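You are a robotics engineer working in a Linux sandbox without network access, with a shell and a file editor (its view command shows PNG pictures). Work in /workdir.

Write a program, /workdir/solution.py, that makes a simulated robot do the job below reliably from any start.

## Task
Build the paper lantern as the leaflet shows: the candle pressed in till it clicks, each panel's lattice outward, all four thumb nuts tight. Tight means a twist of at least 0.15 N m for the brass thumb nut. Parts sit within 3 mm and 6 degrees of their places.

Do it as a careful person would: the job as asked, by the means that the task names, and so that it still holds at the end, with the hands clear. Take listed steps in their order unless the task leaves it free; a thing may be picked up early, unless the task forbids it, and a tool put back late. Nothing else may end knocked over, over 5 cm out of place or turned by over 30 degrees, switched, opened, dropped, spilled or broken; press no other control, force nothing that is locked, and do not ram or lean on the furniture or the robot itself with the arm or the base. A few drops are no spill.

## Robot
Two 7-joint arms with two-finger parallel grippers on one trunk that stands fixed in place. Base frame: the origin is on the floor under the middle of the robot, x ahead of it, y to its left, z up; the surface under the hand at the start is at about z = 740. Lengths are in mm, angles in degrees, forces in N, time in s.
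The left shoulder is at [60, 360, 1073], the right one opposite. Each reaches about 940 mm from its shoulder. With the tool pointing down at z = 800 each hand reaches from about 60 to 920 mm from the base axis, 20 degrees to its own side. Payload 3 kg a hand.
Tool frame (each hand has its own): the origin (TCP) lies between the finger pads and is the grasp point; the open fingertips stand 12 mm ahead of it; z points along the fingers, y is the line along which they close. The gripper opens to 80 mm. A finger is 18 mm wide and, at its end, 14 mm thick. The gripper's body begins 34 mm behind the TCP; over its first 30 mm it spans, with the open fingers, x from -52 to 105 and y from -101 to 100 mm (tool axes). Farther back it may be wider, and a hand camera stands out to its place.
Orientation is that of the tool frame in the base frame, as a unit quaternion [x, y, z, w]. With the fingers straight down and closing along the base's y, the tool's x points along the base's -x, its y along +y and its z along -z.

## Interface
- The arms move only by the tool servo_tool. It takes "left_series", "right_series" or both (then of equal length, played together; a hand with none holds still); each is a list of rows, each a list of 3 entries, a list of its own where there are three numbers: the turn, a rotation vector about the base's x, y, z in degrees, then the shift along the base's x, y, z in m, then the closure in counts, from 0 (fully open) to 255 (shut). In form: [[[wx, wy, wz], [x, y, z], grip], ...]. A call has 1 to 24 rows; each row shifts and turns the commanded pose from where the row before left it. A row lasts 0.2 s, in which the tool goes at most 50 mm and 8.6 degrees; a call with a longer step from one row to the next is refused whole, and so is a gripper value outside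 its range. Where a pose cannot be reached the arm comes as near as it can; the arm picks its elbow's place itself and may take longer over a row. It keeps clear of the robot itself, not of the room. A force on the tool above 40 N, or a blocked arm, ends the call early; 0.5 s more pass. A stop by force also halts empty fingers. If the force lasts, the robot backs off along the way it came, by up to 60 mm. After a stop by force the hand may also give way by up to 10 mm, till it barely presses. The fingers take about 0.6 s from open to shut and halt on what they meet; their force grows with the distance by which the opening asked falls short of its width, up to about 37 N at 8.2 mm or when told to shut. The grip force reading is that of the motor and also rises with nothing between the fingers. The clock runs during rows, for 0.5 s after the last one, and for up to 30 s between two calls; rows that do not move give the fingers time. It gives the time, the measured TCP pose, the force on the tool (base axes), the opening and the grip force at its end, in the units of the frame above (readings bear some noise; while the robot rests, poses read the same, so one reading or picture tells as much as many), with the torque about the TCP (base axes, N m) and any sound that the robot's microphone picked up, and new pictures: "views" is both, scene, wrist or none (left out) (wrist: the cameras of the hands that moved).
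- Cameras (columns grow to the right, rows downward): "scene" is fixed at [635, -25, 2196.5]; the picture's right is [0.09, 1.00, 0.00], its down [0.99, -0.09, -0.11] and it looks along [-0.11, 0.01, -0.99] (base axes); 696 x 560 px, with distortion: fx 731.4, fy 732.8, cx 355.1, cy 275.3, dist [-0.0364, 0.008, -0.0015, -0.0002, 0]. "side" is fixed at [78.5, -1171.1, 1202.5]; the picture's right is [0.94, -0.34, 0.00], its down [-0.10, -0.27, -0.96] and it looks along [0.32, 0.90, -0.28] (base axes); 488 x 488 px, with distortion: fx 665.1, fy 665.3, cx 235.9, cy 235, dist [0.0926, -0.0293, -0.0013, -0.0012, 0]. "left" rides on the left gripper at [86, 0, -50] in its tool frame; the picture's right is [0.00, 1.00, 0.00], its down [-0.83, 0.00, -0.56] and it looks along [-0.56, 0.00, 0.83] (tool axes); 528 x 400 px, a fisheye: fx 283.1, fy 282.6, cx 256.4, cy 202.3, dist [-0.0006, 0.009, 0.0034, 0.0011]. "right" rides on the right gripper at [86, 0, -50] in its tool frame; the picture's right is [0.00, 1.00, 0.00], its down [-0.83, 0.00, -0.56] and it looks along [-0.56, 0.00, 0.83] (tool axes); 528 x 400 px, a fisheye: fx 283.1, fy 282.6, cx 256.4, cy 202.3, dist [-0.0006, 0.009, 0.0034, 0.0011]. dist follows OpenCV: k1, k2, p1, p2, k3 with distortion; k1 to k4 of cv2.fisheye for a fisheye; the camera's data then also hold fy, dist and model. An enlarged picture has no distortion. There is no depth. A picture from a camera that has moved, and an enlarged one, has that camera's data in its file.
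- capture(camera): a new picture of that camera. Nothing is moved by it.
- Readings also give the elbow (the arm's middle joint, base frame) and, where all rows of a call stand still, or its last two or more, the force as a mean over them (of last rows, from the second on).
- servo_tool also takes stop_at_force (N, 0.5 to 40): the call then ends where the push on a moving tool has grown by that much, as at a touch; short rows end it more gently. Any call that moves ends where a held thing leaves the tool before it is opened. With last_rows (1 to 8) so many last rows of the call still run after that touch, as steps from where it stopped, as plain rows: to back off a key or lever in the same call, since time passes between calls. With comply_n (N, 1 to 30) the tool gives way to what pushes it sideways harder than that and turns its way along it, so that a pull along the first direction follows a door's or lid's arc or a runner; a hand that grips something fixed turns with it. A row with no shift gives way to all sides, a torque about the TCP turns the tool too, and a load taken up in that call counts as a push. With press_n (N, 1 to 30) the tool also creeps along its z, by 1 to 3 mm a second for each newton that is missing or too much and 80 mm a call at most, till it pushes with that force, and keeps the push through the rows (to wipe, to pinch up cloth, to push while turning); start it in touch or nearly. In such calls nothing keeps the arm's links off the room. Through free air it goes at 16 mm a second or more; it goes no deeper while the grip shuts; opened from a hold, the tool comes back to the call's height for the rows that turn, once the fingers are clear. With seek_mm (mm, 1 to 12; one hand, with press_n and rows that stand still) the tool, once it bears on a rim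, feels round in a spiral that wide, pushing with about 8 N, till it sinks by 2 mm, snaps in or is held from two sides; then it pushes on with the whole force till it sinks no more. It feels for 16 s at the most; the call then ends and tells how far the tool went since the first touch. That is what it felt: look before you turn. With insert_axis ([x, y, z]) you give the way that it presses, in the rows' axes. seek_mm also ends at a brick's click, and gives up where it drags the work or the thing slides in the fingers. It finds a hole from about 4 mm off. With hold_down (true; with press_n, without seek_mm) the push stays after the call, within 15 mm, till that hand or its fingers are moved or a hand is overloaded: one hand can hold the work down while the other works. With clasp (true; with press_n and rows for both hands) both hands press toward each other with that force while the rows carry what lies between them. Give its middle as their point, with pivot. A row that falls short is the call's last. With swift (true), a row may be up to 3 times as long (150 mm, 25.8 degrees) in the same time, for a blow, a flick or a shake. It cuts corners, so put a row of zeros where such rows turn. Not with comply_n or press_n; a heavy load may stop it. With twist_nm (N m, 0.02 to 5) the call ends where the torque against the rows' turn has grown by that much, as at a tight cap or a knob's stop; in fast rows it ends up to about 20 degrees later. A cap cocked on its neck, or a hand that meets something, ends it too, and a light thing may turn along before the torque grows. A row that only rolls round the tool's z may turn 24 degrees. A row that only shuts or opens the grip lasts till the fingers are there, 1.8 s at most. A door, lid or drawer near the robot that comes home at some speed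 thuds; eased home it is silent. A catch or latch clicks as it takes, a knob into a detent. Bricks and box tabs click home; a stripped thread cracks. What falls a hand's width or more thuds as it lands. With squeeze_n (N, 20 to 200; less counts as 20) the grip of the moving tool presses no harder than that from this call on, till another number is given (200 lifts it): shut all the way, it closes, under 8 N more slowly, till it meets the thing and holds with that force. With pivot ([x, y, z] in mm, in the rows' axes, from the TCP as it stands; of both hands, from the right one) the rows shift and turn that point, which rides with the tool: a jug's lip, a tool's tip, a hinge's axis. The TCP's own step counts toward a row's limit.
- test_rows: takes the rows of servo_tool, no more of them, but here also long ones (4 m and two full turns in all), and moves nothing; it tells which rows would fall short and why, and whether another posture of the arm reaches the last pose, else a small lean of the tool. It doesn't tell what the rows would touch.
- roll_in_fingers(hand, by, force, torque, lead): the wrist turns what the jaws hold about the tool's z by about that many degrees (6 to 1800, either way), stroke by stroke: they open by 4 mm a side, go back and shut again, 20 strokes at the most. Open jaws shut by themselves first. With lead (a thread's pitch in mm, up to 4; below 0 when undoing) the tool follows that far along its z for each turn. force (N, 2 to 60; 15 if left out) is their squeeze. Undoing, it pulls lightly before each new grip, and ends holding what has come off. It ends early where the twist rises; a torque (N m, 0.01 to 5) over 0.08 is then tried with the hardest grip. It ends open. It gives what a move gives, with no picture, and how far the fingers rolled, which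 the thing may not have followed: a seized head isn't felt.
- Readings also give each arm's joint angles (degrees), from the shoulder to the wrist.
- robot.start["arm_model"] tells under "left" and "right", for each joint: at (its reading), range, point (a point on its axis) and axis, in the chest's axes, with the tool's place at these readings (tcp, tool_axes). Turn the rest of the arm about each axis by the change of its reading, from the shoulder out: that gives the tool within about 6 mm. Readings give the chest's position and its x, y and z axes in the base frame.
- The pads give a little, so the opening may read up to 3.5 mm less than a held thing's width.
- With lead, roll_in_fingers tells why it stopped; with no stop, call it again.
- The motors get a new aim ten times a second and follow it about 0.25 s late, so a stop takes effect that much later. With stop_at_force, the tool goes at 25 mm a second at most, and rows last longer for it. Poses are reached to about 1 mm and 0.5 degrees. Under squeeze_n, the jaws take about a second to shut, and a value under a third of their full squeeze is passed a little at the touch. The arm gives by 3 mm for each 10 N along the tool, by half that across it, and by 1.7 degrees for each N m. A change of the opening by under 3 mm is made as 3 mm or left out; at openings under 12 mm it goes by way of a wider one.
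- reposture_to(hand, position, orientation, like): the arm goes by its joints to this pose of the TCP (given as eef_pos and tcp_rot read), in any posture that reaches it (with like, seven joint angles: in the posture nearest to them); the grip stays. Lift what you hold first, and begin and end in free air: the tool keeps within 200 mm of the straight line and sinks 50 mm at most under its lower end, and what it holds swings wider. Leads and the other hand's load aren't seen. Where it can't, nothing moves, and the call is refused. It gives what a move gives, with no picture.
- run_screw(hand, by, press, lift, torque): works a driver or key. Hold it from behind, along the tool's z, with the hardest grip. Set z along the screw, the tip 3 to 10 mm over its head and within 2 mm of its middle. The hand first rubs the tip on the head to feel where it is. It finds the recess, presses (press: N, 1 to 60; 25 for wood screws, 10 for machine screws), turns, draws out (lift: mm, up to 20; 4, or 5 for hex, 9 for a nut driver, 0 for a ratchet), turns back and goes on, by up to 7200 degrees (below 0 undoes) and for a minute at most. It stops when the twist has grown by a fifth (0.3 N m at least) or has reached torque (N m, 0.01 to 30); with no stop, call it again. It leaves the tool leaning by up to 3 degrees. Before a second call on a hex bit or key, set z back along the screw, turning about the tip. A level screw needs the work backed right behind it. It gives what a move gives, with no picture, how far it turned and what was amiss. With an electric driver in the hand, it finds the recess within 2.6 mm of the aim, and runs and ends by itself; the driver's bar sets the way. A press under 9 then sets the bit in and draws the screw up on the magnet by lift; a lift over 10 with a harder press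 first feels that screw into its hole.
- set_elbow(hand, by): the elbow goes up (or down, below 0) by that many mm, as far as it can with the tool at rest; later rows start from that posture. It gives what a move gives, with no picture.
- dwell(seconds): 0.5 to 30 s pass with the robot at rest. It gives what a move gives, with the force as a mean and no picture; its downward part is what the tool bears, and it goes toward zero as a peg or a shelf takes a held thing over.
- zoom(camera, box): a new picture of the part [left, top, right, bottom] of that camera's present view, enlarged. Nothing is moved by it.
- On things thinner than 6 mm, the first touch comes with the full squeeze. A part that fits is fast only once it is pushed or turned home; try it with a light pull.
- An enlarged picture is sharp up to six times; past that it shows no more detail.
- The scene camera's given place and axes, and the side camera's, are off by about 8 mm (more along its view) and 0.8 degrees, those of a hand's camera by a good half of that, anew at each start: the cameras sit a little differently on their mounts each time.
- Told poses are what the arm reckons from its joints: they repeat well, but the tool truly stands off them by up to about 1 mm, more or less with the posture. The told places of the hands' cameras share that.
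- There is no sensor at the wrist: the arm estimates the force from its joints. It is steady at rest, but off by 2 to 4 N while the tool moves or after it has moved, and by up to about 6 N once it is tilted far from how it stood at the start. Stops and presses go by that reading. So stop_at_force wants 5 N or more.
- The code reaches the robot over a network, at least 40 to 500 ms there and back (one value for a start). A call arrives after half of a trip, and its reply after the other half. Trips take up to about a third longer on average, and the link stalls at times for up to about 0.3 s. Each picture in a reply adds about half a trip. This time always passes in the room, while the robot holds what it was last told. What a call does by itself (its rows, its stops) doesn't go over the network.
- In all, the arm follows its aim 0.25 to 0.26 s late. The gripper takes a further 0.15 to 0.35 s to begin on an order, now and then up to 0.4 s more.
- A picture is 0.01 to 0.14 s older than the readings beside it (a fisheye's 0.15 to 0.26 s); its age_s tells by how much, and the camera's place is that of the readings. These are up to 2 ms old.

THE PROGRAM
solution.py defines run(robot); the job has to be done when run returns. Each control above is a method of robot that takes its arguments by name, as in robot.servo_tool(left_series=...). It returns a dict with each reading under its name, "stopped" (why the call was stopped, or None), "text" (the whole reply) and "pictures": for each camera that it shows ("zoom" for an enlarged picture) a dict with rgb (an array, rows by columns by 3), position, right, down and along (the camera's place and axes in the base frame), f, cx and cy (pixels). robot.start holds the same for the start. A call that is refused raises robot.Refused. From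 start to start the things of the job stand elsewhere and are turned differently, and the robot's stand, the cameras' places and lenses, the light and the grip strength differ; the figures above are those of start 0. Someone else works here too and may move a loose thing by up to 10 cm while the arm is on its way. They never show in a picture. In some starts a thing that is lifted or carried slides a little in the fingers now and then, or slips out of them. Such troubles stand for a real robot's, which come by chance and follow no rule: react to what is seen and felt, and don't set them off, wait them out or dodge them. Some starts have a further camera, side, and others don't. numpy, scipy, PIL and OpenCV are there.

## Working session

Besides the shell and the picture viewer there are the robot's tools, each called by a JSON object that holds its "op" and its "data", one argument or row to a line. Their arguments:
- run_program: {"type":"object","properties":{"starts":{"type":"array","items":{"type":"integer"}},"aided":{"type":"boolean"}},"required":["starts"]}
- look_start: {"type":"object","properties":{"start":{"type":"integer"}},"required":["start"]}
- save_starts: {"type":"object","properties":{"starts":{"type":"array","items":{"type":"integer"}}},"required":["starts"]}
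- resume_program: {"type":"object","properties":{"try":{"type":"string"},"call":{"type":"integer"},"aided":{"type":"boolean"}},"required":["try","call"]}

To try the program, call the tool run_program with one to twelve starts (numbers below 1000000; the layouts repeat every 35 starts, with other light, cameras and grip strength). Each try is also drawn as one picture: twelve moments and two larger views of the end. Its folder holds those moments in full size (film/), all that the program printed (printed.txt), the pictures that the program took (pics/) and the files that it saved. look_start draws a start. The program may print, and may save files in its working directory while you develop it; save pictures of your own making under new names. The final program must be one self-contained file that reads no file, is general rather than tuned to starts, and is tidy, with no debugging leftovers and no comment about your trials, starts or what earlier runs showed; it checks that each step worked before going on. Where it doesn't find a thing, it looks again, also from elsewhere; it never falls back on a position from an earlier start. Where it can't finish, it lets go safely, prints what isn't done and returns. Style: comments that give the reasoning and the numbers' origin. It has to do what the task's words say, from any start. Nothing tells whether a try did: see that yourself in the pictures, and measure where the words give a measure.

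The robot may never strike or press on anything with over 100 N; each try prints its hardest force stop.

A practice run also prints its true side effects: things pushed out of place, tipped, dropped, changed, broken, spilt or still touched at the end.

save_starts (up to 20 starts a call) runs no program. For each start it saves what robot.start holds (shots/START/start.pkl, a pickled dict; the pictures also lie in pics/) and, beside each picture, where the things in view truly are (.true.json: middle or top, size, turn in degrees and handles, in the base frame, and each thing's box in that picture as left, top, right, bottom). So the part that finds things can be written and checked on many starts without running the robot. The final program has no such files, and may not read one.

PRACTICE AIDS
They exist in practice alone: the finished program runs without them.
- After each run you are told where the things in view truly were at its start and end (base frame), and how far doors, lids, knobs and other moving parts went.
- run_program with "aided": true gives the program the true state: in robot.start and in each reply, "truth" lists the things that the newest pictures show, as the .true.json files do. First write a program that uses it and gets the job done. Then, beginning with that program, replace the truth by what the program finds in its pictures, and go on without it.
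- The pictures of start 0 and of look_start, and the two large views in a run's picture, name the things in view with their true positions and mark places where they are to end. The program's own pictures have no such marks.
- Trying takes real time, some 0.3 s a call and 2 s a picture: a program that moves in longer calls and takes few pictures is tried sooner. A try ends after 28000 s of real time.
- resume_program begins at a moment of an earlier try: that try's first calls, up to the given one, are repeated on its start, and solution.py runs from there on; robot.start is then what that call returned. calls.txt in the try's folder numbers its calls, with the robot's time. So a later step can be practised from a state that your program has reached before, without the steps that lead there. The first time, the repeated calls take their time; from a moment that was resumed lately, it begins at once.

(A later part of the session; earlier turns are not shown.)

```bash
cd /workdir && cat src/g_job.py
```

```text
# ---------------------------------------------------------------------------------------------
# Taking a part and setting it down
# ---------------------------------------------------------------------------------------------

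# Over its grip, where the hand stops to measure a part. A large one is checked again from close by.
HOVER = {"base": 150, "candle": 70, "post": 60, "panel": 60, "frame": 120, "nut": 70}
# How a part may lie in the fingers other than planned, along and about the tool's axes.
IN_HAND = {"base": (1.5, 0.5, 1, 1, 1, 3), "candle": (2, 0.4, 2, 0.5, 3, 0.5), "post": (2, 0.4, 1.5, 0.3, 2, 0.3),
           "panel": (0.7, 0.7, 0.3, 0.4, 0.5, 0.1), "frame": (1, 1, 1, 1, 1, 1), "nut": (1.5, 0.5, 1.5, 0, 0, 0)}
# With no more than this left to go, a part is in and may be let go.
# A nut that has caught its thread has some 5 mm to go, one on the stud's tip 7.
NEARLY_HOME = {"candle": 3, "post": 7, "panel": 20, "frame": 5, "nut": 6}
# With less than this left to go, it has entered: one that stands on top gives by up to 8 mm.
ENTERED = {"post": 15, "panel": 118, "frame": 18}
# Between these, a part may be standing on the rim of its hole, or a nut on the stud's tip.
ON_THE_RIM = {"candle": (3, 11), "post": (14, 20), "nut": (6, 10)}
# Where a part is tried when it doesn't go in at the measured place.
NUDGES = [(0, 0), (0, 0), (1, 0), (-1, 0), (0, 1), (0, -1)]


class NoWay(Setback):
    """No grip takes a part from where it is to where it belongs."""


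class Lost(Setback):
    """A part has left the fingers."""


class Regrip(Setback):
    """A part lies in the fingers so that it had better be put back and taken anew."""


class Misfit(Setback):
    """A part has been put back, as it doesn't go into its place."""


class GiveUp(Exception):
    """The job cannot be finished."""


class Fitter(Bench):
    def __init__(self, robot):
        super().__init__(robot)
        self.work_spot, self.way_made = None, False
        self.grip = self.origin = None   # of the part that was taken last
        self.tried = []

    def vacant(self, kind, places, holder):
        """Seats at those of these places in the holder that no other such part takes up."""
        seats = [Seat(place, holder) for place in places]
        return lambda arm, thing: [seat for seat in seats if all(
            distance(seat.pose, other.pose) > 30 for other in self.of_kind(kind) if other.holder is holder and other is not thing)]

    def spare_seats(self, arm, thing):
        """Where else a post or a panel can stand, any way round, to be taken from there like the others."""
        stand, = self.of_kind(thing.kind + " stand")
        if thing.kind == "post":
            holders, turns = ((stand, POST_HOLES), (self.base, SOCKETS)), (0, 90, 180, 270)
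        else:
            holders, turns = ((stand, PANEL_SLOTS),), (0, 180)
        return [seat for holder, places in holders for turn in turns
                for seat in self.vacant(thing.kind, [place @ pose(yaw=turn) for place in places], holder)(arm, None)]

    def plan(self, things, choices, seats):
        """The best arm, thing, grip and seat. seats: gives the seats for an arm and a thing."""
        plans = []
        for thing in things:
            obstacles = self.obstacles(thing)
            for arm in self.arms:
                if np.linalg.norm(thing.pose[:2, 3] - arm.shoulder[:2]) < 950:
                    plans += [(*plan, arm, thing)
                              for plan in plans_for(arm, thing, choices, seats(arm, thing), obstacles, self.tried)]
        for _, grip, seat, arm, thing in sorted(plans, key=lambda plan: plan[0])[:12]:
            start, end, kind = thing.pose @ grip.start, seat.pose @ grip.place, thing.kind
            lifted, lined_up = raised(start, self.lift(thing)), raised(end, seat.heights(kind)[0])
            coming = route(arm, arm.aim, arm.pulled_in(raised(start, HOVER[kind])), grip.opening, self.obstacles())
            going = route(arm, lifted, lined_up, grip.width, self.obstacles(thing), thing, grip.place)
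            if coming and going and self.use(arm).would_follow(coming, [start], going, [raised(end, -4)]):
                return arm, thing, grip, seat
        raise NoWay(f"no grip takes the {things[0].kind} to its place")

    def lift(self, thing):
        """How far a part has to rise to be free of what it stands in."""
        return LINE_UP[thing.kind][0] if thing.sits_in(self.base) else 25

    def inspect(self, arm, thing):
        """Measures a part from where the hand is; tells whether it is there."""
        view = arm.zoom(thing.corners(), 14)
        if not self.measure([view], thing):
            return False
        if thing.kind == "post" and thing.holder:
            turn = groove_turn([view], thing, self.things)
            if turn is None:
                turn = self.look_over(arm, thing, groove_turn, [(turn, 1000, 86) for turn in (0, -90, 80)])
            thing.turn_round(turn)
        return True

    def look_over(self, arm, thing, judge, lookouts):
        """Looks at a part from one place after another till the views tell which way round it is."""
        views = []
        for lookout in lookouts:
            self.go(arm, arm.lookout(thing.middle(), *lookout))
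            views = views * (thing.kind == "post") + [arm.zoom(thing.corners(), 14)]   # a post shows two faces at a time
            if not self.measure(views[-1:], thing):
                self.find_again(arm, thing)
                views = []
            turn = judge(views, thing, self.things)
            if turn is not None:
                return turn
        raise Setback(f"the views don't tell which way round the {thing.kind} is")

    def approach(self, things, choices, seats):
        """Brings a hand over one of the things, till the picture from there agrees with the plan."""
        measured, unseen = None, []
        for _ in range(6):
            arm, thing, grip, seat = self.plan(things, choices, seats)
            kind, planned = thing.kind, thing.pose
            arm.open_to(grip.opening)
            hover = arm.pulled_in(raised(planned @ grip.start, HOVER[kind]))
            if np.linalg.norm(hover[:3, 3] - arm.aim[:3, 3]) > 10 or np.abs(turn_between(hover, arm.aim)).max() > 8:
                self.go(arm, hover)
            elif measured is thing:
                return arm, thing, grip, seat
            if not self.inspect(arm, thing):
                unseen.append(thing)
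                if unseen.count(thing) == 3 and kind != "base":
                    self.miss(thing)
                    break
                self.find_again(arm, thing)
                if kind == "candle":   # its wick has to be looked for anew
                    raise Setback("the candle has been moved")
                continue
            measured = thing
            if distance(planned, thing.pose) < 2 and np.abs(turn_between(planned, thing.pose)).max() < 5:
                return arm, thing, grip, seat
        raise Setback(f"the {kind} doesn't stay where it is seen")

    def grasp(self, arm, thing, grip):
        """Shuts the fingers on a part; gives the way out. One that leans is approached and drawn
        along its own lean, or it would drag its stand."""
        kind, target = thing.kind, thing.pose @ grip.start
        axis = thing.pose[:3, 2] if thing.holder else unit((0, 0, 1) - target[2, 1] * target[:3, 1])
        arm.steer_to(pose(*22 * axis) @ target, tolerance=0.7)
        if HOVER[kind] > 100 and not self.measure([arm.zoom(thing.corners())], thing, 3, 0.3):
            raise Setback(f"the {kind} is no longer where it was measured")
        if arm.feel_along(target[:3, 3] - arm.hand.pose[:3, 3], 8, 8):
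            raise Setback(f"the fingers met something on their way to the {kind}")
        arm.open_to(0, squeeze_n=25 if kind == "candle" else 200)   # wax is spared the full grip
        width = arm.opening
        if abs(width - grip.width) > 3.5:
            arm.open_to(grip.opening)
            raise Setback(f"the fingers closed to {width} mm, not on the {kind}")
        return axis

    def take_hold(self, arm, thing, target):
        """The pads centre a part between them and square it; along them it stays as it stood."""
        offset = apply(inverse(target), arm.hand.pose[:3, 3]) * [1, 0, 1]
        thing.holder, thing.place = arm.hand, pose(*-offset) @ inverse(self.grip.place)

    def take(self, things, choices, seats):
        """Picks one of the things up; gives the arm, the thing and its seat."""
        arm, thing, grip, seat = self.approach(things, choices, seats)
        target, height = thing.pose @ grip.start, self.lift(thing)
        self.tried.append((arm, thing, grip))
        axis = self.grasp(arm, thing, grip)
        self.grip, self.origin = grip, Seat(thing.home if thing.holder else thing.place, thing.holder)
        thing.aloft, thing.seats = False, [near for near in (seat, self.origin) if near.holder]
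        self.take_hold(arm, thing, target)
        gripped_at = arm.aim
        arm.travel(line(gripped_at, pose(*height * axis) @ gripped_at, 8))
        middle = thing.middle()
        if thing.kind != "panel" and not (self.gauge_load(arm, thing) and middle[2] - thing.middle()[2] < 5):
            self.check_hold(arm)
            arm.feel_along(gripped_at[:3, 3] - arm.aim[:3, 3], 6)
            self.release(arm, thing, self.origin)
            raise Setback(f"the {thing.kind} did not lie in the fingers as it should")
        return arm, thing, seat

    def aimed(self, seat):
        """The seat, shifted and turned with the posts around it, which have play in their sockets."""
        tops = np.array([apply(post.place, (0, 0, POST_LENGTH))[:2] for post in self.posts_at(seat)])
        if not len(tops):
            return seat.pose
        places = PITCH * np.sign(tops)
        a, b = places - places.mean(0), tops - tops.mean(0)
        turn = np.degrees(np.arctan2((a[:, 0] * b[:, 1] - a[:, 1] * b[:, 0]).sum(), (a * b).sum()))
        return self.base.pose @ pose(*(tops - places).mean(0)) @ turned(seat.place, turn)

    def posts_at(self, seat):
        return [post for post in self.of_kind("post")
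                if post.holder is seat.holder is self.base and distance(post.pose, seat.pose) < 95]

    def look_across(self, arm, nut, sight):
        """One view hardly tells how far off a stud is, and the nut has to meet it within 1.5 mm.
        This is a second, from a quarter turn round; the nut has moved since, so it is masked."""
        start = arm.aim
        aside = min((turned(start, turn) for turn in (90, -90)), key=lambda T: abs(arm.wrist_turn(T) + 45))
        arm.travel(line(start, aside))
        view = arm.zoom(sight)
        view.screens.append(Thing("hand", nut.pose, solids=[drum(HAND, 18, (-1, 4)), drum(HAND, 27, (3, 18.5))]))
        arm.travel(line(aside, start))
        return view

    def find_stud(self, views, post, frame):
        """A stud has 1.5 mm of play in the frame's hole, and bright streaks that pass for edges,
        so it is tried all round. Puts the post's model right under it."""
        hole = min((frame.pose @ pose(PITCH * i, PITCH * j) for i, j in CORNERS), key=lambda T: distance(T, post.pose))
        best = (0.0, post.pose)
        for offset in [(0, 0), *1.2 * np.array(CORNERS)]:
            stud = Thing("stud", pose(*hole[:2, 3] + offset, post.pose[2, 3], yaw_of(post.pose)))
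            share = fit(views, [(stud, (0.7, 0.7, 0, 0, 0, 0))], self.others(post), 2)[0]
            best = max(best, (share, stud.pose), key=lambda entry: entry[0])
        post.pose = best[1]
        return best[0] > SEEN

    def line_up(self, arm, thing, seat):
        """Measures the held part and its seat in the same picture, so that the camera's errors
        cancel; tells for each of the two whether it is seen."""
        kind, holder, posts = thing.kind, seat.holder, self.posts_at(seat)
        # A panel shows badly here, and so does what the camera sees level, in shade against the
        # room: these have been gauged before.
        gauged = kind == "panel" or (arm.aim @ MOUNT)[2, 2] > -0.35
        if kind == "panel" and posts:
            sight = np.concatenate([apply(post.pose, [(14 * i, 14 * j, z) for i, j in CORNERS for z in (100, STUD_TOP)])
                                    for post in posts])
        else:
            sight = np.r_[thing.corners(), apply(seat.pose, [(28 * i, 28 * j, 0) for i, j in CORNERS])]
        views = [self.look_across(arm, thing, sight)] if kind == "nut" else []
        views.append(arm.zoom(sight))
        if kind == "post" and not gauged:
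            self.gauge(views, arm, thing)
        loose = posts + [frame for frame in self.of_kind("frame") if frame.holder is holder and frame is not thing]
        before = [(part, part.place) for part in (thing, holder, *loose)]
        for part in (holder, *loose):
            part.settle()
        unknowns = [(holder, (2, 2, 2 if len(views) > 1 else 0.4, 0, 0, 1))] + [(part, PLAY[part.kind]) for part in loose]
        if not gauged:
            unknowns.append((thing, IN_HAND[kind], arm.hand.pose))
        # What has play of its own would mislead, where the holder's edges show well enough.
        parts = [thing, holder] + [part for part in self.group(holder)[1:] if "candle" != part.kind and kind != "post"]
        shares = dict(zip(parts, fit(views, unknowns, self.things, 4, parts)))
        held = shares[thing] > SEEN or (gauged and kind != "panel")
        there = max(shares[part] for part in posts or [holder]) > SEEN
        if kind == "nut":
            there = shares[loose[-1]] > 0.45 and self.find_stud(views, *loose)
        holder.settle()
        for part, place in before:
            if not (held if part is thing else there):
                part.place = place
        return held, there

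    def gauge(self, views, arm, thing):
        """Fits a part to how it lies in the fingers, where it may have turned or slid down; gives
        the share of its edges that the views show, or 0 if that is too little."""
        kind, hand, start, best = thing.kind, arm.hand.pose, thing.pose, (0.0, thing.pose)
        wide = np.maximum(IN_HAND[kind], (4, 0, 4, 0, 4 * (kind != "nut"), 0))
        guesses = [(start, IN_HAND[kind], 3), (start, wide, 12)]
        guesses += [(raised(start, -slide), wide, 5) for slide in (7, 14, 21) if kind in SLIDERS]
        guesses += [(hand @ pose(pitch=turn) @ inverse(hand) @ start, wide, 12) for turn in (-20, 20) if kind == "panel"]
        for thing.pose, freedom, span in guesses:
            share = fit(views, [(thing, freedom, hand)], self.things, span)[0]
            if share > max(SEEN, best[0] + 0.04):
                best = share, thing.pose
            if best[0] > (0.96 if kind in SLIDERS else 0.85):
                break
        thing.pose = best[1]
        return best[0]

    def views_of_load(self, arm, thing):
        views = [arm.zoom(np.r_[thing.corners(), thing.corners() - (0, 0, 18 * (thing.kind in SLIDERS))])]
< truncated lines 271-397 >
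...ed(arm.aim, 2.5), raised(pose(*axes @ step) @ start, 2.5)])
            gap = left(12 if thing.kind == "candle" else 6)
            if gap < ON_THE_RIM[thing.kind][0]:
                break
        return gap

    def holds(self, arm):
        """A post that has slid may hang by its stud."""
        least = 2.5 if self.load(arm).kind == "post" else self.grip.width - 3.5
        return arm.opening > least and "left the tool" not in (arm.reply["stopped"] or "")

    def check_hold(self, arm):
        thing = self.load(arm)
        if thing is not None and not self.holds(arm):
            raise Lost(f"the {thing.kind} has slipped from the fingers")

    def put(self, arm, thing, seat):
        """Sets the held part into its seat, or else back where it came from."""
        for goal in (seat, self.origin):
            for count, nudge in enumerate(NUDGES):
                try:
                    done = self.lower(arm, thing, goal, nudge, count > 0)
                except Lost:
                    raise
                except Setback as setback:
                    self.check_hold(arm)
                    print("Setback:", setback)
                    self.rise_clear(arm)
                    if isinstance(setback, Regrip) and goal is not self.origin:
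                        break
                    continue
                if done and goal is seat:
                    return
                if done:
                    self.release(arm, thing, goal)
                    raise Misfit(f"the {thing.kind} doesn't go into its place")
        raise GiveUp(f"the {thing.kind} goes neither into its place nor back")

    def release(self, arm, thing, seat):
        thing.sit(seat)
        arm.open_to(self.grip.opening)
        self.rise(arm, HOVER[thing.kind])

    def rise_clear(self, arm):
        """Straight up, till the hand and what it holds are over everything."""
        load = self.load(arm)
        lowest = arm.aim[2, 3] - 35 if load is None else load.corners()[:, 2].min()
        if lowest < CLEAR_HEIGHT - 5:
            self.rise(arm, CLEAR_HEIGHT - lowest)

    def rise(self, arm, height):
        arm.travel([arm.pulled_in(T) for T in line(arm.aim, raised(arm.aim, height), 15)])

    def carry(self, things, choices, seats):
        arm, thing, seat = self.take(things, choices, seats)
        self.put(arm, thing, seat)
        self.release(arm, thing, seat)
        return arm, thing, seat

    # ---- Making room

    def clearance(self, without):
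        """From each cell to the table's edge or to the nearest clutter, low thing and tall thing."""
        gaps = {True: [], False: []}
        for thing in self.others(without):
            gaps[bool(thing.corners()[:, 2].max() > TABLE + 50)].append(self.gap_to(thing))
        far = [np.full(GRID.shape[:2], 999.0)]
        return (ndimage.distance_transform_edt(self.table) * CELL,
                np.min(gaps[False] + far, 0), np.min(gaps[True] + far, 0))

    def free_spots(self, arm, thing):
        """Places on the table in easy reach and clear of the work spot, with their costs, from near to far."""
        edge, low, tall = self.clearance(thing)
        size = np.linalg.norm(np.ptp(thing.corners()[:, :2], axis=0)) / 2
        reach = np.linalg.norm(GRID - arm.shoulder[:2], axis=-1)
        fine = ((np.minimum(edge, low) > max(70, size + 15)) & (tall > 110) & (reach > 380) & (reach < 640)
                & ~cells_near(self.work_spot[:2, 3], 240))
        costs = np.where(fine, np.linalg.norm(GRID - thing.pose[:2, 3], axis=-1) / 300 + 60 / (1 + low) + 200 / (1 + tall), np.inf)
        while costs.min() < np.inf:
            cell = np.unravel_index(costs.argmin(), costs.shape)
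            yield pose(*GRID[cell], TABLE), costs[cell]
            costs[cells_near(GRID[cell], 70)] = np.inf

    def free_seats(self, arm, thing, next_grips):
        """Places where one of these grips has room; a fallen part is to lie there as it does now."""
        obstacles, seats = self.obstacles(thing), []
        rests = [pose(pitch=90) @ pose(yaw=yaw) for yaw in (0, 90, 180, 270)] + RESTING[thing.kind] * (thing.kind != "post")
        model = Thing(thing.kind, max(rests, key=lambda T: T[2, :3] @ thing.pose[2, :3]))
        model.settle()
        rest = pose(*-model.middle()[:2], -TABLE) @ model.place
        for spot, cost in self.free_spots(arm, thing):
            yaw = arm.heading(spot) + (yaw_of(thing.pose) - arm.heading(thing.pose) if tilt_of(rest) == 0 else 0)
            places = [spot @ pose(yaw=yaw + turn) @ rest for turn in (-90, 0, 90, 180)]
            seats += [Seat(place, cost=cost) for place in places
                      if any(column_room(arm, place @ grip.place, grip.opening, obstacles) > 1.5 for grip in next_grips)]
            if len(seats) >= (16 if tilt_of(rest) == 0 else 6):
                break
        return seats

    def tilted_seats(self, arm, thing):
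        return [TiltedSeat(spot @ tool(0, 0, 0, arm.heading(spot) + turn, lean), cost=cost)
                for spot, cost in islice(self.free_spots(arm, thing), 5) for turn in range(0, 360, 45) for lean in TIPPING]

    @contextmanager
    def at_full_stretch(self):
        """What is out of easy reach is fetched with the arm all but straight."""
        for arm in self.arms:
            arm.longest = FULL_STRETCH
        try:
            yield
        finally:
            for arm in self.arms:
                arm.longest = EASY_STRETCH

    def move_aside(self, things, next_grips=None):
        """Takes one of these parts, which all lie alike, to where it can be taken with one of these
        grips, or else with one for fitting it."""
        thing = things[0]
        fallen = thing.kind == "nut" and tilt_of(thing.pose) > 45
        choices = grips_as_it_lies(thing, both_ways(15, 30)) if fallen else ANY_GRIPS[thing.kind]
        seats = partial(self.free_seats, next_grips=next_grips or GRIPS[thing.kind])
        try:
            self.carry(things, choices, seats)
        except NoWay:
            with self.at_full_stretch():
                self.carry(things, with_off_centre(choices), seats)

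    def tip_up(self, nut):
        """Turns a fallen nut by most of a quarter turn toward upright, and lets it drop the rest.
        One on its side has to be taken from its closed end for that."""
        choices = [grip for grip in grips_as_it_lies(nut, TIPPING) if tilt_of(nut.pose) > 135 or grip.place[2, 2] < 0]
        try:
            self.carry([nut], choices, self.tilted_seats)
            self.miss(nut)
        except NoWay:
            self.move_aside([nut], choices)

    def access(self, thing):
        """The most room that any grip on the candle or a nut will have when its turn comes."""
        staying = ("post stand", "panel stand") + (("post", "panel", "frame") if thing.kind == "candle" else ())
        obstacles = self.surfaces([other for other in self.things if other.kind in staying])
        arm = self.nearest_arm(thing.pose)
        with self.at_full_stretch():
            return max(column_room(arm, thing.pose @ grip.start, grip.opening, obstacles)
                       for grip in with_off_centre(ANY_GRIPS[thing.kind]))

    def rake(self, nut, post):
        """A nut far off beside something tall leaves the hand no room to lean. It is drawn 50 mm nearer
        with a post, whose slant of 40 degrees keeps it from tipping. The post's tip stays 3 mm over
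        the table, and is 34 mm from the nut's middle when they meet."""
        heading, around, seats = self.nearest_arm(nut.pose).heading(nut.pose), self.obstacles(nut), []
        for turn in both_ways(12, 24, 36):
            track = pose(*nut.pose[:2, 3], TABLE, heading + turn)
            gap = cdist([apply(track, (x, 0, 0))[:2] for x in range(-50, 45, 5)], around[:, :2]).min() - 16
            seats += [Seat(track @ pose(44, 0, 7, pitch=-40) @ pose(z=TENON, yaw=yaw), cost=15 / (1 + gap))
                      for yaw in (0, 90, 180, 270) if gap > 0]
        arm, _, seat = self.take([post], GRIPS["post"], lambda *_: seats)
        self.go(arm, raised(seat.pose @ inverse(post.place), 44))
        self.gauge_load(arm, post)
        start, shift = seat.pose @ inverse(post.place), 60 * unit(seat.pose[:3, 2] * (1, 1, 0))
        arm.steer_to(raised(start, 25), post.place[:3, 3], 1.2)
        self.miss(nut)
        if arm.sink_to(start, 6) < 4:
            obstacles, stroke = self.obstacles(post), line(arm.aim, pose(*shift) @ arm.aim, 5)
            arm.follow(list(takewhile(lambda T: room(arm, T, arm.opening, obstacles) > 0, stroke)), stop_at_force=12)
        self.check_hold(arm)
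        self.rise_clear(arm)
        self.put(arm, post, self.origin)
        self.release(arm, post, self.origin)

    def make_way(self):
        """Where the post stand keeps the hands off a small part, it is slid aside by one of its
        posts: just once, and by less than the 50 mm that it may end out of place."""
        stand, = self.of_kind("post stand")
        cramped = [thing for thing in self.of_kind("candle") + self.of_kind("nut")
                   if distance(thing.pose, stand.pose) < 220 and self.access(thing) < 2]
        start, neighbours, best = stand.pose, self.obstacles(stand), (2, None)
        for shift in [start[:3, :2] @ step for step in ((40, 0), (-40, 0), (0, 40), (0, -40))] if cramped else []:
            stand.pose = pose(*shift) @ start
            merit = min([load_room(stand, stand.pose, neighbours)] + [self.access(thing) for thing in cramped])
            best = max(best, (merit, shift), key=lambda entry: entry[0])
        stand.pose = start
        if best[1] is not None and distance(start, stand.home) < 10:
            self.drag(stand, best[1])
        self.way_made = True

    def drag(self, holder, shift):
        """Slides a thing over the table by a post or the frame. Held on its trailing side
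        it cannot tip over, and a post that is pushed with a pad's face cannot tip in the fingers."""
        options, around = [], self.obstacles(holder)
        for handle in [thing for thing in self.group(holder) if thing.kind in ("post", "frame")]:
            obstacles = self.obstacles(handle)
            for arm, grip in product(self.arms, GRIPS[handle.kind]):
                start = handle.pose @ grip.place
                least = (column_room(arm, start, grip.opening, obstacles)
                         and column_room(arm, pose(*shift) @ start, grip.opening, around))
                ahead, facing = unit(shift) @ (start - holder.pose)[:3, 3], abs(unit(shift) @ start[:3, 1])
                if least and (ahead < -20 or facing > 0.9):
                    options.append((grip.cost + 5 / (1 + least) + ahead / 60 - 4 * facing
                                    + abs(arm.wrist_turn(start) + 40) / 200, arm, handle, grip))
        if not options:
            raise NoWay(f"no grip slides the {holder.kind} aside")
        _, arm, handle, grip = min(options, key=lambda option: option[0])
        self.use(arm).open_to(grip.opening)
        self.go(arm, arm.pulled_in(raised(handle.pose @ grip.place, HOVER[handle.kind])))
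        if not self.measure([arm.zoom(handle.corners(), 14)], handle):
            self.find_again(arm, holder)
            raise Setback(f"the {holder.kind} has been moved")
        self.grasp(arm, handle, grip)
        start = arm.hand.pose
        arm.move(pose(*shift) @ arm.aim, 4, stop_at_force=15)
        holder.pose = pose(*(arm.hand.pose - start)[:2, 3]) @ holder.pose
        arm.open_to(grip.opening)
        self.rise(arm, HOVER[handle.kind])
        self.find_again(arm, holder)

    def ways_off(self, neighbour, thing):
        """Shifts, the best first, that are free and take a neighbour well away from a part."""
        obstacles = self.surfaces([other for other in self.others(neighbour) if other is not thing])
        edge, points = ndimage.distance_transform_edt(self.table) * CELL, apply(thing.pose, thing.edge_points)
        near, middle, options = load_room(neighbour, neighbour.pose, points), pose(*thing.middle()), []
        for heading in range(0, 360, 15) if near < 130 else []:
            for length in range(10, 150, 10):
                shift = pose(yaw=heading)[:3, 0] * length
                place = pose(*shift) @ neighbour.pose
                gain = load_room(neighbour, place, points) - near
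                if not (distance(place, middle) > distance(neighbour.pose, middle) and gain >= 0
                        and load_room(neighbour, place, obstacles) > 4 and edge[cell_at(place[:3, 3])] > 95 and place[0, 3] > 340):
                    break
                options += [(gain - length / 5, shift)] * int(gain > 40)
        return [shift for _, shift in sorted(options, key=lambda option: -option[0])]

    def draw_off(self, thing):
        """Slides the lantern, or else the loose frame, away from a part that has fallen so near to it
        that the hand has no room."""
        for neighbour in [self.base] + [frame for frame in self.of_kind("frame") if not frame.holder and frame is not thing]:
            for shift in self.ways_off(neighbour, thing)[:8]:
                with suppress(NoWay):
                    self.drag(neighbour, shift)
                    self.miss(thing)
                    return
        raise NoWay(f"the {thing.kind} lies where no hand gets at it")

    def choose_work_spot(self, stuck):
        """Where both arms reach all corners of the lantern with upright tools and the hands have
        room beside the stands, near the base and with few small parts in the way. stuck: those
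        that can't be moved yet."""
        gaps = [ndimage.distance_transform_edt(self.table) * CELL - 115, GRID[..., 0] - 420]
        gaps += [650 - np.linalg.norm(GRID - arm.shoulder[:2], axis=-1) for arm in self.arms]
        gaps += [self.gap_to(thing) - 170 for thing in self.things if thing.kind in ("post stand", "panel stand", "frame")]
        for nut in self.of_kind("nut"):   # to fetch a far one, the forearm has to lie low
            arm = self.nearest_arm(nut.pose)
            if distance(nut.pose, pose(*arm.shoulder)) > 840:
                gaps.append(np.abs((GRID - arm.shoulder[:2]) @ (arm.outward(nut.pose)[::-1] * [1, -1])) - 200)
        merit = np.minimum(np.min(gaps, 0), 10) - np.linalg.norm(GRID - self.base.pose[:2, 3], axis=-1) / 50
        for thing in self.of_kind("nut") + self.of_kind("candle"):
            gap = self.gap_to(thing)
            merit -= (gap < 120) * (1000 if thing in stuck else 8) + (gap < 170) * 8
        spot = pose(*GRID[np.unravel_index(merit.argmax(), merit.shape)], TABLE)
        # The last joint lacks a sixth of a full turn. With the base square to the arm that brings
        # the panels, that gap falls between two sides of the lantern.
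        heading = self.nearest_arm(self.of_kind("panel stand")[0].pose).heading(spot)
        yaw = yaw_of(self.base.pose)
        return spot @ pose(yaw=yaw + (heading - yaw + 45) % 90 - 45)
```

```bash
cd /workdir && cat src/h_flat.py
```

```text
# ---------------------------------------------------------------------------------------------
# Picking up a panel that lies flat
# ---------------------------------------------------------------------------------------------
# It is wider than the fingers open. So it is shoved over the table till a short edge lies at
# something that can back it. One fingertip then pushes the opposite edge, swings it up by friction,
# and lets it tip back onto the other finger.
# A patch is the level pose under a panel's middle, with its x along the panel's length.

HALF_PANEL = np.array([PANEL_HEIGHT / 2, 54.5])
SHOVE_OPENING = 40.0
SHOVE_RADIUS = 90.0   # before fingers that far apart, a panel follows curves of 60 mm and more
DRIVE = 13.0          # how far the backing is driven off
SCOOP_GRIPS = grips(4.5, [(x, 0, PANEL_HEIGHT - 15) for x in both_ways(15)], (0, 180), [0])


def swing(angle, slack=0.0):
    """The pushing fingertip's outer edge, as seen from the backing, with the panel at this angle.
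    To keep the edge under load, the backing is driven off while the panel is still low, fastest
    at first, where the joints change their way and may hang back by a millimetre. Later the panel's
    foot sticks, and the arm's give provides the push. Rolled early, the tip mostly gets under the
    edge, which is safer still; the other finger just clears the table for that."""
    foot = -np.interp(angle, (0, 4, 8, 30), (3, 6, 8, DRIVE))
    length = np.interp(angle, (0, 45), (PANEL_HEIGHT, PANEL_HEIGHT - 2.5))
    edge = apply(pose(foot, pitch=-angle), (length + slack, 0, 1.1))
    return pose(*edge, pitch=np.interp(angle, (0, 20, 50, 68), (0, 30, 32, 45)))


# The swing; the fingertip, 14 mm thick, draws back and off the edge; the fingers go to where they grip.
SCOOP = [swing(angle) for angle in range(0, 77, 4)] + [
    swing(76, 8), swing(76, 8) @ pose(-15), pose(-DRIVE, pitch=38) @ pose(-14 - SHOVE_OPENING / 2, 0, PANEL_HEIGHT - 29)]


def patch_of(panel):
    across, along = panel.pose[:3, 0], panel.pose[:3, 2]
    yaw = np.degrees(np.arctan2(along[1], along[0]) if abs(along[2]) < abs(across[2]) else np.arctan2(across[0], -across[1]))
    return pose(*panel.middle()[:2], TABLE, yaw)


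def shoves(patch, edge, points):
    """The ways (lists of patches) in which a panel can be shoved past these points by this edge:
    round a curve and then straight on. One that lies on something must not get farther onto it."""
    start, half = patch @ pose(yaw=edge), (HALF_PANEL if edge % 180 == 0 else HALF_PANEL[::-1]) - 1.5

    def overlaps(T, runs):
        x, y, _ = apply(inverse(T), points).T
        return (np.abs(x[np.abs(y) < half[1], None] - runs) < half[0]).sum(0)

    most, runs, back = 1.2 * overlaps(start, [0])[0], np.arange(0, 250, 8), pose(yaw=-edge)
    for side in (-1, 1):
        # Its tail swings out by 14 mm in a curve. Where something is in the way, it slides along that instead.
        hemmed_in = overlaps(start @ pose(y=-side * 14), [0])[0] > most
        centre, curve = pose(-half[0] * hemmed_in, side * SHOVE_RADIUS), []
        for turn in range(0, 61, 5):
            curve.append(start @ centre @ pose(yaw=side * turn) @ inverse(centre))
            counts = overlaps(curve[-1], runs)
            free = np.cumprod(counts <= most).sum()
            if not free:
                break
            way = [T @ back for T in curve + [curve[-1] @ pose(run) for run in runs[1:free]]]
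            for k in {0, 5, 11, 18, free - 1} if turn or side > 0 else []:
                if k < free and counts[k] == 0 and k + turn > 0:
                    yield way[:len(curve) + k]


def scoop_ways(patch, backing):
    """The tool's way for each grip whose pad is opposite to where the panel meets the backing."""
    for end in (0, 180):
        x, y, _ = apply(inverse(patch @ pose(yaw=end)), backing).T
        ahead = (np.abs(y) < HALF_PANEL[1]) & (x > 0)
        nearest = x[ahead].min(initial=1e3)
        if nearest < HALF_PANEL[0] + 12:
            met, foot = -y[ahead & (x < nearest + 2)], patch @ pose(yaw=end) @ pose(nearest, yaw=180)
            for grip in SCOOP_GRIPS:
                if met.min() - 6 < grip.place[0, 3] < met.max() + 6:
                    hold = pose(14 + SHOVE_OPENING / 2, 0, 12 - grip.place[2, 3], 90) @ grip.place
                    yield grip, [foot @ T @ hold for T in (pose(nearest + HALF_PANEL[0] + 6, 0, 1.1), *SCOOP)]


class Scooper(Fitter):
    def __init__(self, robot):
        super().__init__(robot)
        self.panels_sorted = False   # whether it is known which face of each bears the lattice

    def has_room(self, arm, way, obstacles):
        """For a hand that goes this way and then rises."""
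        return (column_room(arm, way[-1], SHOVE_OPENING, obstacles) > 1
                and all(arm.reaches(T) and room(arm, T, SHOVE_OPENING, obstacles) > 1 for T in way[::max(1, len(way) // 6)]))

    def backings(self):
        """The friction that lifts the panel's edge grows with the push that its backing withstands.
        So the lantern is best and the frame too light. The stand must end within 50 mm of where it was."""
        return [self.base] + [stand for stand in self.of_kind("panel stand") if distance(stand.pose, stand.home) < 28]

    def scoop_for(self, panel, patch, backing, holds, obstacles):
        """The arm, grip and way that scoop a panel up from this patch, or None. holds: the arms and
        grips with which it can be set down again."""
        options = [(self.tried.count((arm, panel, grip)) + grip.cost + abs(arm.wrist_turn(way[0]) + 45) / 200, arm, grip, way)
                   for grip, way in scoop_ways(patch, backing) for arm in self.arms if (arm, grip) in holds]
        return next(((arm, grip, way) for _, arm, grip, way in sorted(options, key=lambda option: option[0])
                     if self.has_room(arm, way[:1], obstacles) and self.has_room(arm, way, obstacles)), None)

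    def pushers(self, patch, surface, edge, obstacles):
        """With which arm, from where, and at which place over the patch the tool can shove by this
        edge. The hand may lean over the panel; leaning back, the fingertips would climb onto it. They
        stay low, or else over what the edge lies on; a panel that slopes meets leaning fingers early."""
        x, _, z = apply(pose(yaw=-edge), surface).T
        heights = sorted({round(max(z[x < x.mean()].min() - 1.5, 2.6), 1), round(z[x < x.min() + 5].min() + 2.6, 1)})
        arms, ahead, body = self.arms[::-self.nearest_arm(patch).side], patch @ pose(yaw=edge), apply(patch, surface)
        for height, lean, offset, yaw, arm in product(heights, (0, 15, 30), (0, -18, 18), (180, 0), arms):
            for short in range(0, 21, 4):
                place = pose(x.min() - short, offset, height, pitch=lean) @ tool(-9.5, 0, 10.5, yaw)
                start = ahead @ pose(-5) @ place
                if room(arm, start, SHOVE_OPENING, body) > 0:
                    if self.has_room(arm, [start], obstacles):
                        yield arm, start, pose(yaw=edge) @ place
                    break

    def first_shove(self, panel, backing, can_scoop, obstacles):
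        """Of up to four shoves after which the panel can be scooped up: the arm, its way, and the patch
        where the first ends; or None. The search goes on from patches that lie freely and near the backing."""
        start = patch_of(panel)
        points = np.r_[obstacles, grid_at(TABLE)[ndimage.binary_dilation(self.table) & ~self.table]]
        points = points[np.linalg.norm(points[:, :2] - start[:2, 3], axis=1) < 550]
        flat = np.array([(*HALF_PANEL * corner, 0) for corner in CORNERS])

        def shove_for(patches, pushers):
            ways = ((arm, [first] + [patch @ place for patch in patches]) for arm, first, place in pushers)
            return next(((arm, way, patches[-1]) for arm, way in ways if self.has_room(arm, way, obstacles)), None)

        def drawback(patch):
            return distance(patch, backing.pose) / 3 - min(cdist([patch[:3, 3]], points).min(), 150)

        states, seen = [(start, apply(inverse(start) @ panel.pose, panel.edge_points), None)], set()
        for breadth in (30, 20, 20, 0):
            moves = []
            for (patch, surface, first), edge in product(states, (0, 90, 180, 270)):
                ways = list(shoves(patch, edge, points))
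                shared = tee(self.pushers(patch, surface, edge, obstacles), len(ways))   # worked out only when needed
                moves += [(patches, pushers, first) for patches, pushers in zip(ways, shared)]
            for patches, pushers, first in sorted(moves, key=lambda move: len(move[0])):
                shove = can_scoop(patches[-1]) and shove_for(patches, pushers)
                if shove:
                    return first or shove
            states = []
            for patches, pushers, first in sorted(moves, key=lambda move: drawback(move[0][-1])):
                key = (*np.round(patches[-1][:2, 3] / 35), round(yaw_of(patches[-1]) / 25))
                shove = len(states) < breadth and key not in seen and shove_for(patches, pushers)
                if shove:
                    seen.add(key)
                    states.append((patches[-1], flat, first or shove))
        return None

    def skim(self, arm, way, gap):
        """Feels for the table, then goes the way with the fingertips that far over it; tells whether
        it came to its end."""
        self.use(arm).open_to(SHOVE_OPENING)
        self.go(arm, arm.pulled_in(raised(way[0], 45)))
        arm.steer_to(raised(way[0], 14), tolerance=0.7)
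        rise = max(arm.sink_to(raised(way[0], -4), 6) - 4 + gap, -2.5)
        if rise > 3:
            return False
        way = [arm.aim] + [raised(T, rise) for T in way]
        return not arm.follow([T for a, b in zip(way, way[1:]) for T in line(a, b, 5)], stop_at_force=25)

    def stand_panel_up(self, panel):
        """Into a slot of its stand, or one shove nearer to that."""
        self.panels_sorted = False
        if tilt_of(panel.pose) > 90:   # it is the same either end up
            panel.place = panel.place @ pose(z=PANEL_HEIGHT, pitch=180)
        if tilt_of(panel.pose) < 55:
            with suppress(NoWay):
                self.carry([panel], GRIPS["panel"], self.spare_seats)
                return
        obstacles = self.obstacles(panel)
        holds = {(arm, grip): seat for arm in self.arms for grip in SCOOP_GRIPS for seat in self.spare_seats(arm, panel)
                 if column_room(arm, seat.pose @ grip.place, grip.opening, obstacles) > 0}
        for backing in self.backings():
            foot = self.surfaces([backing])
            can_scoop = partial(self.scoop_for, panel, backing=foot[foot[:, 2] < TABLE + 4], holds=holds, obstacles=obstacles)
            scoop = None if panel.aloft or tilt_of(panel.pose) < 55 else can_scoop(patch_of(panel))
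            if scoop:
                return self.scoop_up(panel, *scoop, holds[scoop[:2]], backing)
            shove = self.first_shove(panel, backing, can_scoop, obstacles)
            if shove:
                return self.shove(panel, *shove)
        raise NoWay("the fallen panel can't be got at")

    def shove(self, panel, arm, way, end):
        self.miss(panel)
        panel.place = pose(*end[:2, 3])
        self.skim(arm, way, 1.2)
        arm.travel(line(arm.aim, pose(*-4 * unit(way[-1][:3, 3] - way[-2][:3, 3])) @ arm.aim))

    def scoop_up(self, panel, arm, grip, way, seat, backing):
        self.tried.append((arm, panel, grip))
        self.miss(panel)
        if self.skim(arm, way, -0.6):
            backing.pose = pose(*0.7 * DRIVE * unit((way[1] - way[0])[:3, 3])) @ backing.pose
            arm.open_to(0, squeeze_n=200)
        if not 2.5 < arm.opening < grip.width + 3.5:
            arm.open_to(SHOVE_OPENING)
            raise Setback("the fallen panel did not come up")
        panel.holder, panel.place, panel.aloft = arm.hand, inverse(grip.place), False
        self.grip, self.origin, panel.seats = grip, seat, [seat]
        arm.travel(line(arm.aim, arm.aim @ pose(z=-25), 8))
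        self.find_again(arm, backing)
        self.put(arm, panel, seat)
        self.release(arm, panel, seat)
```

```bash
cd /workdir && cat src/i_lantern.py
```

```text
# ---------------------------------------------------------------------------------------------
# The leaflet's steps
# ---------------------------------------------------------------------------------------------

CANDLE_SEAT = 32.5   # the cup's floor, over the table
FRAME_SEAT = BASE_TOP + POST_LENGTH
NUT_SEAT = FRAME_SEAT + FRAME_THICKNESS
TIGHT = 0.15         # N m, as the task asks
ROLLED_TIGHT = 0.25  # where rolling is to stop


class Detour(Exception):
    """A part has been moved or turned to where it can be taken; the step begins anew."""


class Lantern(Scooper):
    def __init__(self, robot):
        super().__init__(robot)
        self.fitted, self.strokes_left = [], 4

    def loose(self, kind):
        return [thing for thing in self.of_kind(kind) if thing not in self.fitted]

    def fit_part(self, things, places):
        """Takes one of these parts to a vacant place; gives the arm, which still holds it, the part and its seat."""
        kind = things[0].kind
        try:
            arm, thing, seat = self.take(things, GRIPS[kind], self.vacant(kind, places, self.base))
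        except NoWay:
            self.rearrange(things)
            raise Detour from None
        try:
            self.put(arm, thing, seat)
        except Misfit:
            for post in self.posts_at(seat) if kind != "nut" else []:
                self.straighten(post)
            raise
        return arm, thing, seat

    def straighten(self, post):
        """A post that has been pushed aside can stay wedged in its socket, at a lean of 3 to 5 degrees.
        Fingers that shut on its stud, one way and then across, bring it upright."""
        post.settle()
        arm = self.use(self.nearest_arm(post.pose))
        arm.open_to(40)
        on_stud = [post.pose @ tool(0, 0, POST_LENGTH + 16, yaw) for yaw in (0, 90, 180, 270)]
        for target in sorted(on_stud, key=lambda T: abs(arm.wrist_turn(T) + 45))[:2]:
            self.go(arm, raised(target, 35))
            arm.steer_to(raised(target, 22), tolerance=0.6)
            arm.sink_to(target, 6)
            arm.open_to(0)
            arm.open_to(40)
            self.rise(arm, 35)

    def rearrange(self, things):
        """Brings one of these parts a step nearer to where and how it can be taken for fitting."""
        kind = things[0].kind
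        upright = [thing for thing in things if tilt_of(thing.pose) < 45]
        if (self.count("post") and distance(self.base.pose, self.work_spot) > 40
                and all(thing.holder or distance(thing.pose, self.work_spot) > 190 for thing in things)):
            self.drag(self.base, (self.work_spot - self.base.pose)[:3, 3])
        elif kind in ("post", "panel"):
            for thing in things:   # how they lean is measured anew on the next approach
                thing.settle()
            self.carry(things, GRIPS[kind], lambda arm, thing: [   # nearer to the robot, more grips reach
                seat for seat in self.spare_seats(arm, thing) if seat.pose[0, 3] < thing.pose[0, 3] - 15])
        else:
            try:
                if kind == "nut" and not upright:
                    self.tip_up(things[0])
                else:
                    self.move_aside(upright or things[:1])
            except NoWay:
                self.draw_off((upright or things)[0])

    def finish(self, arm, thing, seat):
        """Lets go. A picture, from here or else from another side, then has to show the part in its
        seat, well within the task's 3 mm and 6 degrees. A nut goes where its stud leans."""
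        self.release(arm, thing, seat)
        for turn in (None, -60, 40):
            if turn == 40:   # the lantern may have been shifted
                self.find_again(arm, self.base)
            if turn is not None:
                self.go(arm, arm.lookout(thing.middle(), turn, 1020, 120))
            if (self.inspect(arm, thing) and distance(thing.pose, seat.pose) < (5 if thing.kind == "nut" else 2.5)
                    and np.linalg.norm(turn_between(thing.pose, seat.pose)) < 5):
                self.fitted.append(thing)
                return
        self.miss(thing)
        raise Setback(f"the {thing.kind} is not seen in its place")

    def clear_work_spot(self, kinds, radius):
        """Moves such parts away that lie this near to it; gives one that can't be moved, if any."""
        for thing in self.things:
            if thing.kind in kinds and distance(thing.pose, self.work_spot) < radius + 20 * (thing.kind == "candle"):
                try:
                    self.move_aside([thing])
                except NoWay:
                    return thing
        return None

    def place_base(self):
        """The base is carried to where there is room to build on it."""
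        stuck = []
        while not stuck or stuck[-1] is not None:
            self.work_spot = self.choose_work_spot(stuck)
            stuck.append(self.clear_work_spot(("nut", "candle"), 125))
            if stuck[-1] in stuck[:-1]:
                raise Setback("there is no room for the lantern")
        arm, *_ = self.carry([self.base], GRIPS["base"], lambda arm, thing: [Seat(self.work_spot)])
        if not self.inspect(arm, self.base):
            self.find_again(arm, self.base)
        for arm in sorted(self.arms, key=lambda other: other is not arm):
            self.calibrate(self.use(arm))
        self.fitted.append(self.base)
        self.clear_work_spot(("nut",), 175)   # beside the finished lantern the hand would have no room

    def fit_candle(self):
        candle, = self.of_kind("candle")
        if tilt_of(candle.pose) > 45:
            arm = self.use(self.nearest_arm(candle.pose))
            # From right over its middle both ends are in sight, if the hand leans back; far away,
            # the camera gets there with the hand turned round.
            turns = (0, -90, 80) if distance(candle.pose, pose(*arm.shoulder)) < 700 else (-180, -140, -195)
            turn = self.look_over(arm, candle, wick_turn, [(turn, 975, 0, -15) for turn in turns])
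            candle.pose = candle.pose @ pose(z=CANDLE_LENGTH / 2, roll=turn) @ pose(z=-CANDLE_LENGTH / 2)
        if candle.holder is None:
            arm, _, seat = self.fit_part([candle], [pose(z=CANDLE_SEAT, yaw=yaw) for yaw in ALL_ROUND])
            self.release(arm, candle, seat)
        self.press_candle(self.use(self.nearest_arm(candle.pose)), candle)

    def press_candle(self, arm, candle):
        """With the fingertips, which stay apart for the wick, harder each time till it clicks."""
        arm.open_to(10)
        self.go(arm, arm.lookout(candle.middle(), 0, TABLE + CANDLE_SEAT + CANDLE_LENGTH + 50))
        if not self.inspect(arm, candle):
            self.miss(candle)
            raise Setback("the candle is not seen in its cup")
        if not any(other.clicked for other in self.arms):
            top = apply(candle.pose, (0, 0, CANDLE_LENGTH))
            touch = tool(*top[:2], top[2] + 12, tool_yaw(arm.aim))
            arm.steer_to(raised(touch, 10), tolerance=1)
            for force, slow in ((18, 30), (26, 30), (34, 30), (34, 0)):
                if not arm.clicked:
                    arm.sink_to(raised(touch, -16), force, slow)
            self.rise(arm, 50)
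            if not arm.clicked:
                raise Setback("the candle did not click")
        candle.settle()
        self.fitted.append(candle)

    def stand_post_up(self, post):
        try:
            self.carry([post], UPRIGHTING, self.spare_seats)
        except NoWay:
            self.move_aside([post], UPRIGHTING)

    def standing(self, kind, stand_up):
        """The posts or panels that stand ready. One that has fallen is stood up first, as it may lie
        in the way. If it can't be got at, the others go before it, which may make room; where it
        leans on something, that is the last resort."""
        ready = [thing for thing in self.loose(kind) if thing.holder]
        for thing in [thing for thing in self.loose(kind) if thing not in ready]:
            for remedy in (stand_up, self.draw_off) if thing.aloft or not ready else (stand_up,):
                with suppress(NoWay):
                    remedy(thing)
                    raise Detour
        if not ready:
            raise NoWay(f"a {kind} lies where no hand gets at it")
        return ready

    def fit_post(self):
        posts = self.standing("post", self.stand_post_up)
        for nut in self.of_kind("nut") if len(self.loose("post")) == 1 else []:   # with the stand empty, there is most room
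            if self.strokes_left and self.access(nut) < 3:
                self.strokes_left -= 1
                with suppress(NoWay):
                    self.rake(nut, *posts)
                    raise Detour
        self.finish(*self.fit_part(posts, SOCKETS))

    def sort_out_panels(self):
        """Sees which face of each panel bears the lattice, from before the stand."""
        stand, *panels = self.group(self.of_kind("panel stand")[0])
        arm = self.use(self.nearest_arm(stand.pose))
        self.go(arm, arm.lookout(stand.middle(), 0, 1050, 240))
        view = arm.zoom(np.concatenate([thing.corners() for thing in panels or [stand]]))
        seen = self.measure([view], stand)
        # A view is judged with the poses that were measured in it.
        turns = [lattice_turn([view], panel, self.things) if seen else None for panel in panels]
        for panel, turn in zip(panels, turns):
            if turn is None:
                turn = self.look_over(arm, panel, lattice_turn, [(turn, 1020, 200) for turn in (-50, 50, -100)])
            panel.turn_round(turn)
        self.panels_sorted = True

    def fit_panel(self):
        panels = self.standing("panel", self.stand_panel_up)
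        if not self.panels_sorted:
            self.sort_out_panels()
        self.finish(*self.fit_part(panels, [pose(yaw=90 * k) @ pose(0, -PITCH, BASE_TOP) for k in range(4)]))

    def fit_frame(self):
        self.finish(*self.fit_part(self.loose("frame"), [pose(z=FRAME_SEAT, yaw=90 * k) for k in range(4)]))

    def fit_nut(self):
        """A nut that has caught its thread is never lifted again: it would pull the post out."""
        if not self.loose("nut"):
            self.overview = self.look_around()
            self.add(Thing("nut", pose(z=TABLE)))
        nut = next((nut for nut in self.loose("nut") if nut.holder is self.base), None)
        if nut is None:
            places = [pose(PITCH * i, PITCH * j, NUT_SEAT, yaw) for i, j in CORNERS for yaw in (0, 120, 240)]
            arm, nut, seat = self.fit_part(self.loose("nut"), places)
            nut.sit(seat)
        else:
            arm, seat = self.use(self.nearest_arm(nut.pose)), Seat(nut.home, self.base)
            over = tool(*nut.pose[:2, 3], TABLE + NUT_SEAT + 40, arm.heading(nut.pose))
            arm.open_to(40)
            self.go(arm, over)
            arm.sink_to(raised(over, -20), 6)
        self.tighten(arm, nut)
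        self.finish(arm, nut, seat)

    def tighten(self, arm, nut):
        """The nut stands five turns over the frame, and the fingers slip a little as they roll it.
        Rolling doesn't feel a nut that is tight already, so the twist is measured whenever it may be."""
        for turns in range(2, 16, 2):
            stopped = arm.roll(720, ROLLED_TIGHT)
            if "nothing" in stopped:
                self.miss(nut)
                raise Lost("the nut has left its stud")
            self.centre_on(arm, nut, max(6.5 - turns, 0))
            if (stopped or turns >= 6) and self.bears_twist(arm, nut):
                return
        raise Setback("the nut doesn't get tight")

    def centre_on(self, arm, nut, height):
        """The hand drifts as it rolls, may shift the lantern, and may end half a turn round. This
        brings it back over the nut, which should be about that high over the frame, down to where
        the nut will end, and to where the last joint has room for a stroke."""
        frame, = self.of_kind("frame")
        nut.place = raised(pose(*nut.place[:2, 3], NUT_SEAT), height)
        start = self.base.place, nut.place
        unknowns = [(self.base, (1.5, 1.5, 0, 0, 0, 0.3)), (nut, (1, 1, 2, 0, 0, 0))]
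        if fit([arm.zoom(nut.corners(), 30)], unknowns, self.things, 5, [nut, frame])[0] < SEEN:
            self.base.place, nut.place = start
        target = tool(*nut.pose[:2, 3], TABLE + NUT_SEAT + 16, arm.heading(nut.pose) + 40 - 45 * arm.side)
        arm.open_to(self.grip.opening)
        arm.travel(arm.across(arm.aim, target, np.zeros(2)))
        arm.steer_to(target, tolerance=0.6)

    def bears_twist(self, arm, nut):
        """Turns the nut on with the hardest grip, under which the pads slip at about 0.3 N m. The
        joints' own friction is taken out by the same turn in the air. A loose nut reads 0.05 N m
        or less; in between, it is tried again."""
        for count in range(4):
            if count:
                self.centre_on(arm, nut, 0)
            in_air = arm.twist_in_steps(7)
            arm.open_to(0, squeeze_n=200)
            twist = arm.twist_in_steps(11) - in_air
            arm.open_to(self.grip.opening)
            if not 0.06 < twist < TIGHT:
                break
        return twist >= TIGHT

    def build(self):
        self.attempt(self.survey, lambda: self.surveyed, 3)
        self.attempt(self.make_way, lambda: self.way_made, 4)
        for kind, count, step in (("base", 1, self.place_base), ("candle", 1, self.fit_candle),
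                                  ("post", 4, self.fit_post), ("panel", 4, self.fit_panel),
                                  ("frame", 1, self.fit_frame), ("nut", 4, self.fit_nut)):
            self.attempt(step, lambda: self.count(kind) == count, 3 * count + 6)

    def count(self, kind):
        return sum(thing.kind == kind for thing in self.fitted)

    def attempt(self, step, done, tries):
        while not done():
            if tries <= 0:
                raise GiveUp("a step failed again and again")
            try:
                self.free_hands()
                step()
            except Detour:
                tries -= 0.25
            except (Setback, self.robot.Refused) as setback:
                print("Setback:", setback)
                tries -= 1

    def free_hands(self):
        """After a setback: finds what has been dropped, puts back what is held, and rises clear."""
        for arm in self.arms:
            thing = self.load(arm)
            if thing is not None and not self.holds(arm):
                self.miss(thing)
                arm.open_to(self.grip.opening)
            elif thing is not None:
                self.rise_clear(arm)
                self.put(arm, thing, self.origin)
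                self.release(arm, thing, self.origin)
            elif arm.closure == 255:
                arm.open_to(min(arm.opening + 14, 80))
            self.rise_clear(arm)
        self.ease_arms()
        for thing in self.missing():
            if not self.look_for(thing):
                raise GiveUp(f"the {thing.kind} that has fallen is not to be seen")
            self.ease_arms()

    def ease_arms(self):
        """While the hands are empty: unwinding an arm takes it high up, and its load with it."""
        for arm in self.arms:
            if arm.wound_up():
                self.park(arm)

    def let_go(self, arm):
        """What is still held is lowered onto a free patch of the table and left there."""
        thing = self.load(arm)
        if thing is not None and self.holds(arm):
            self.rise_clear(arm)
            edge, low, tall = self.clearance(thing)
            reach = np.linalg.norm(GRID - arm.shoulder[:2], axis=-1)
            merit = np.min([edge, low, tall - 40, reach - 300, 750 - reach], 0)
            self.go(arm, pose(*GRID[np.unravel_index(merit.argmax(), merit.shape)] - thing.middle()[:2]) @ arm.aim)
            arm.sink_to(raised(arm.aim, TABLE - 5 - thing.corners()[:, 2].min()), 6)
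            arm.open_to(self.grip.opening)
        if thing is not None:
            thing.hand_to(None)

    def leave(self):
        for arm in self.arms:
            try:
                self.let_go(arm)
                self.rise_clear(arm)
                self.park(arm)
            except (Setback, self.robot.Refused) as setback:
                print("Setback:", setback)

    def report(self):
        missing = [f"{count - self.count(kind)} of {count} {name}" for kind, count, name in
                   (("candle", 1, "candle"), ("post", 4, "posts"), ("panel", 4, "panels"), ("frame", 1, "top frame"),
                    ("nut", 4, "thumb nuts")) if self.count(kind) < count]
        print("Not done, left to fit: " + ", ".join(missing) if missing else "The lantern is built.")


def run(robot):
    lantern = Lantern(robot)
    try:
        lantern.build()
    except (GiveUp, Setback, robot.Refused) as reason:
        print("Giving up:", reason)
    lantern.leave()
    lantern.report()
```

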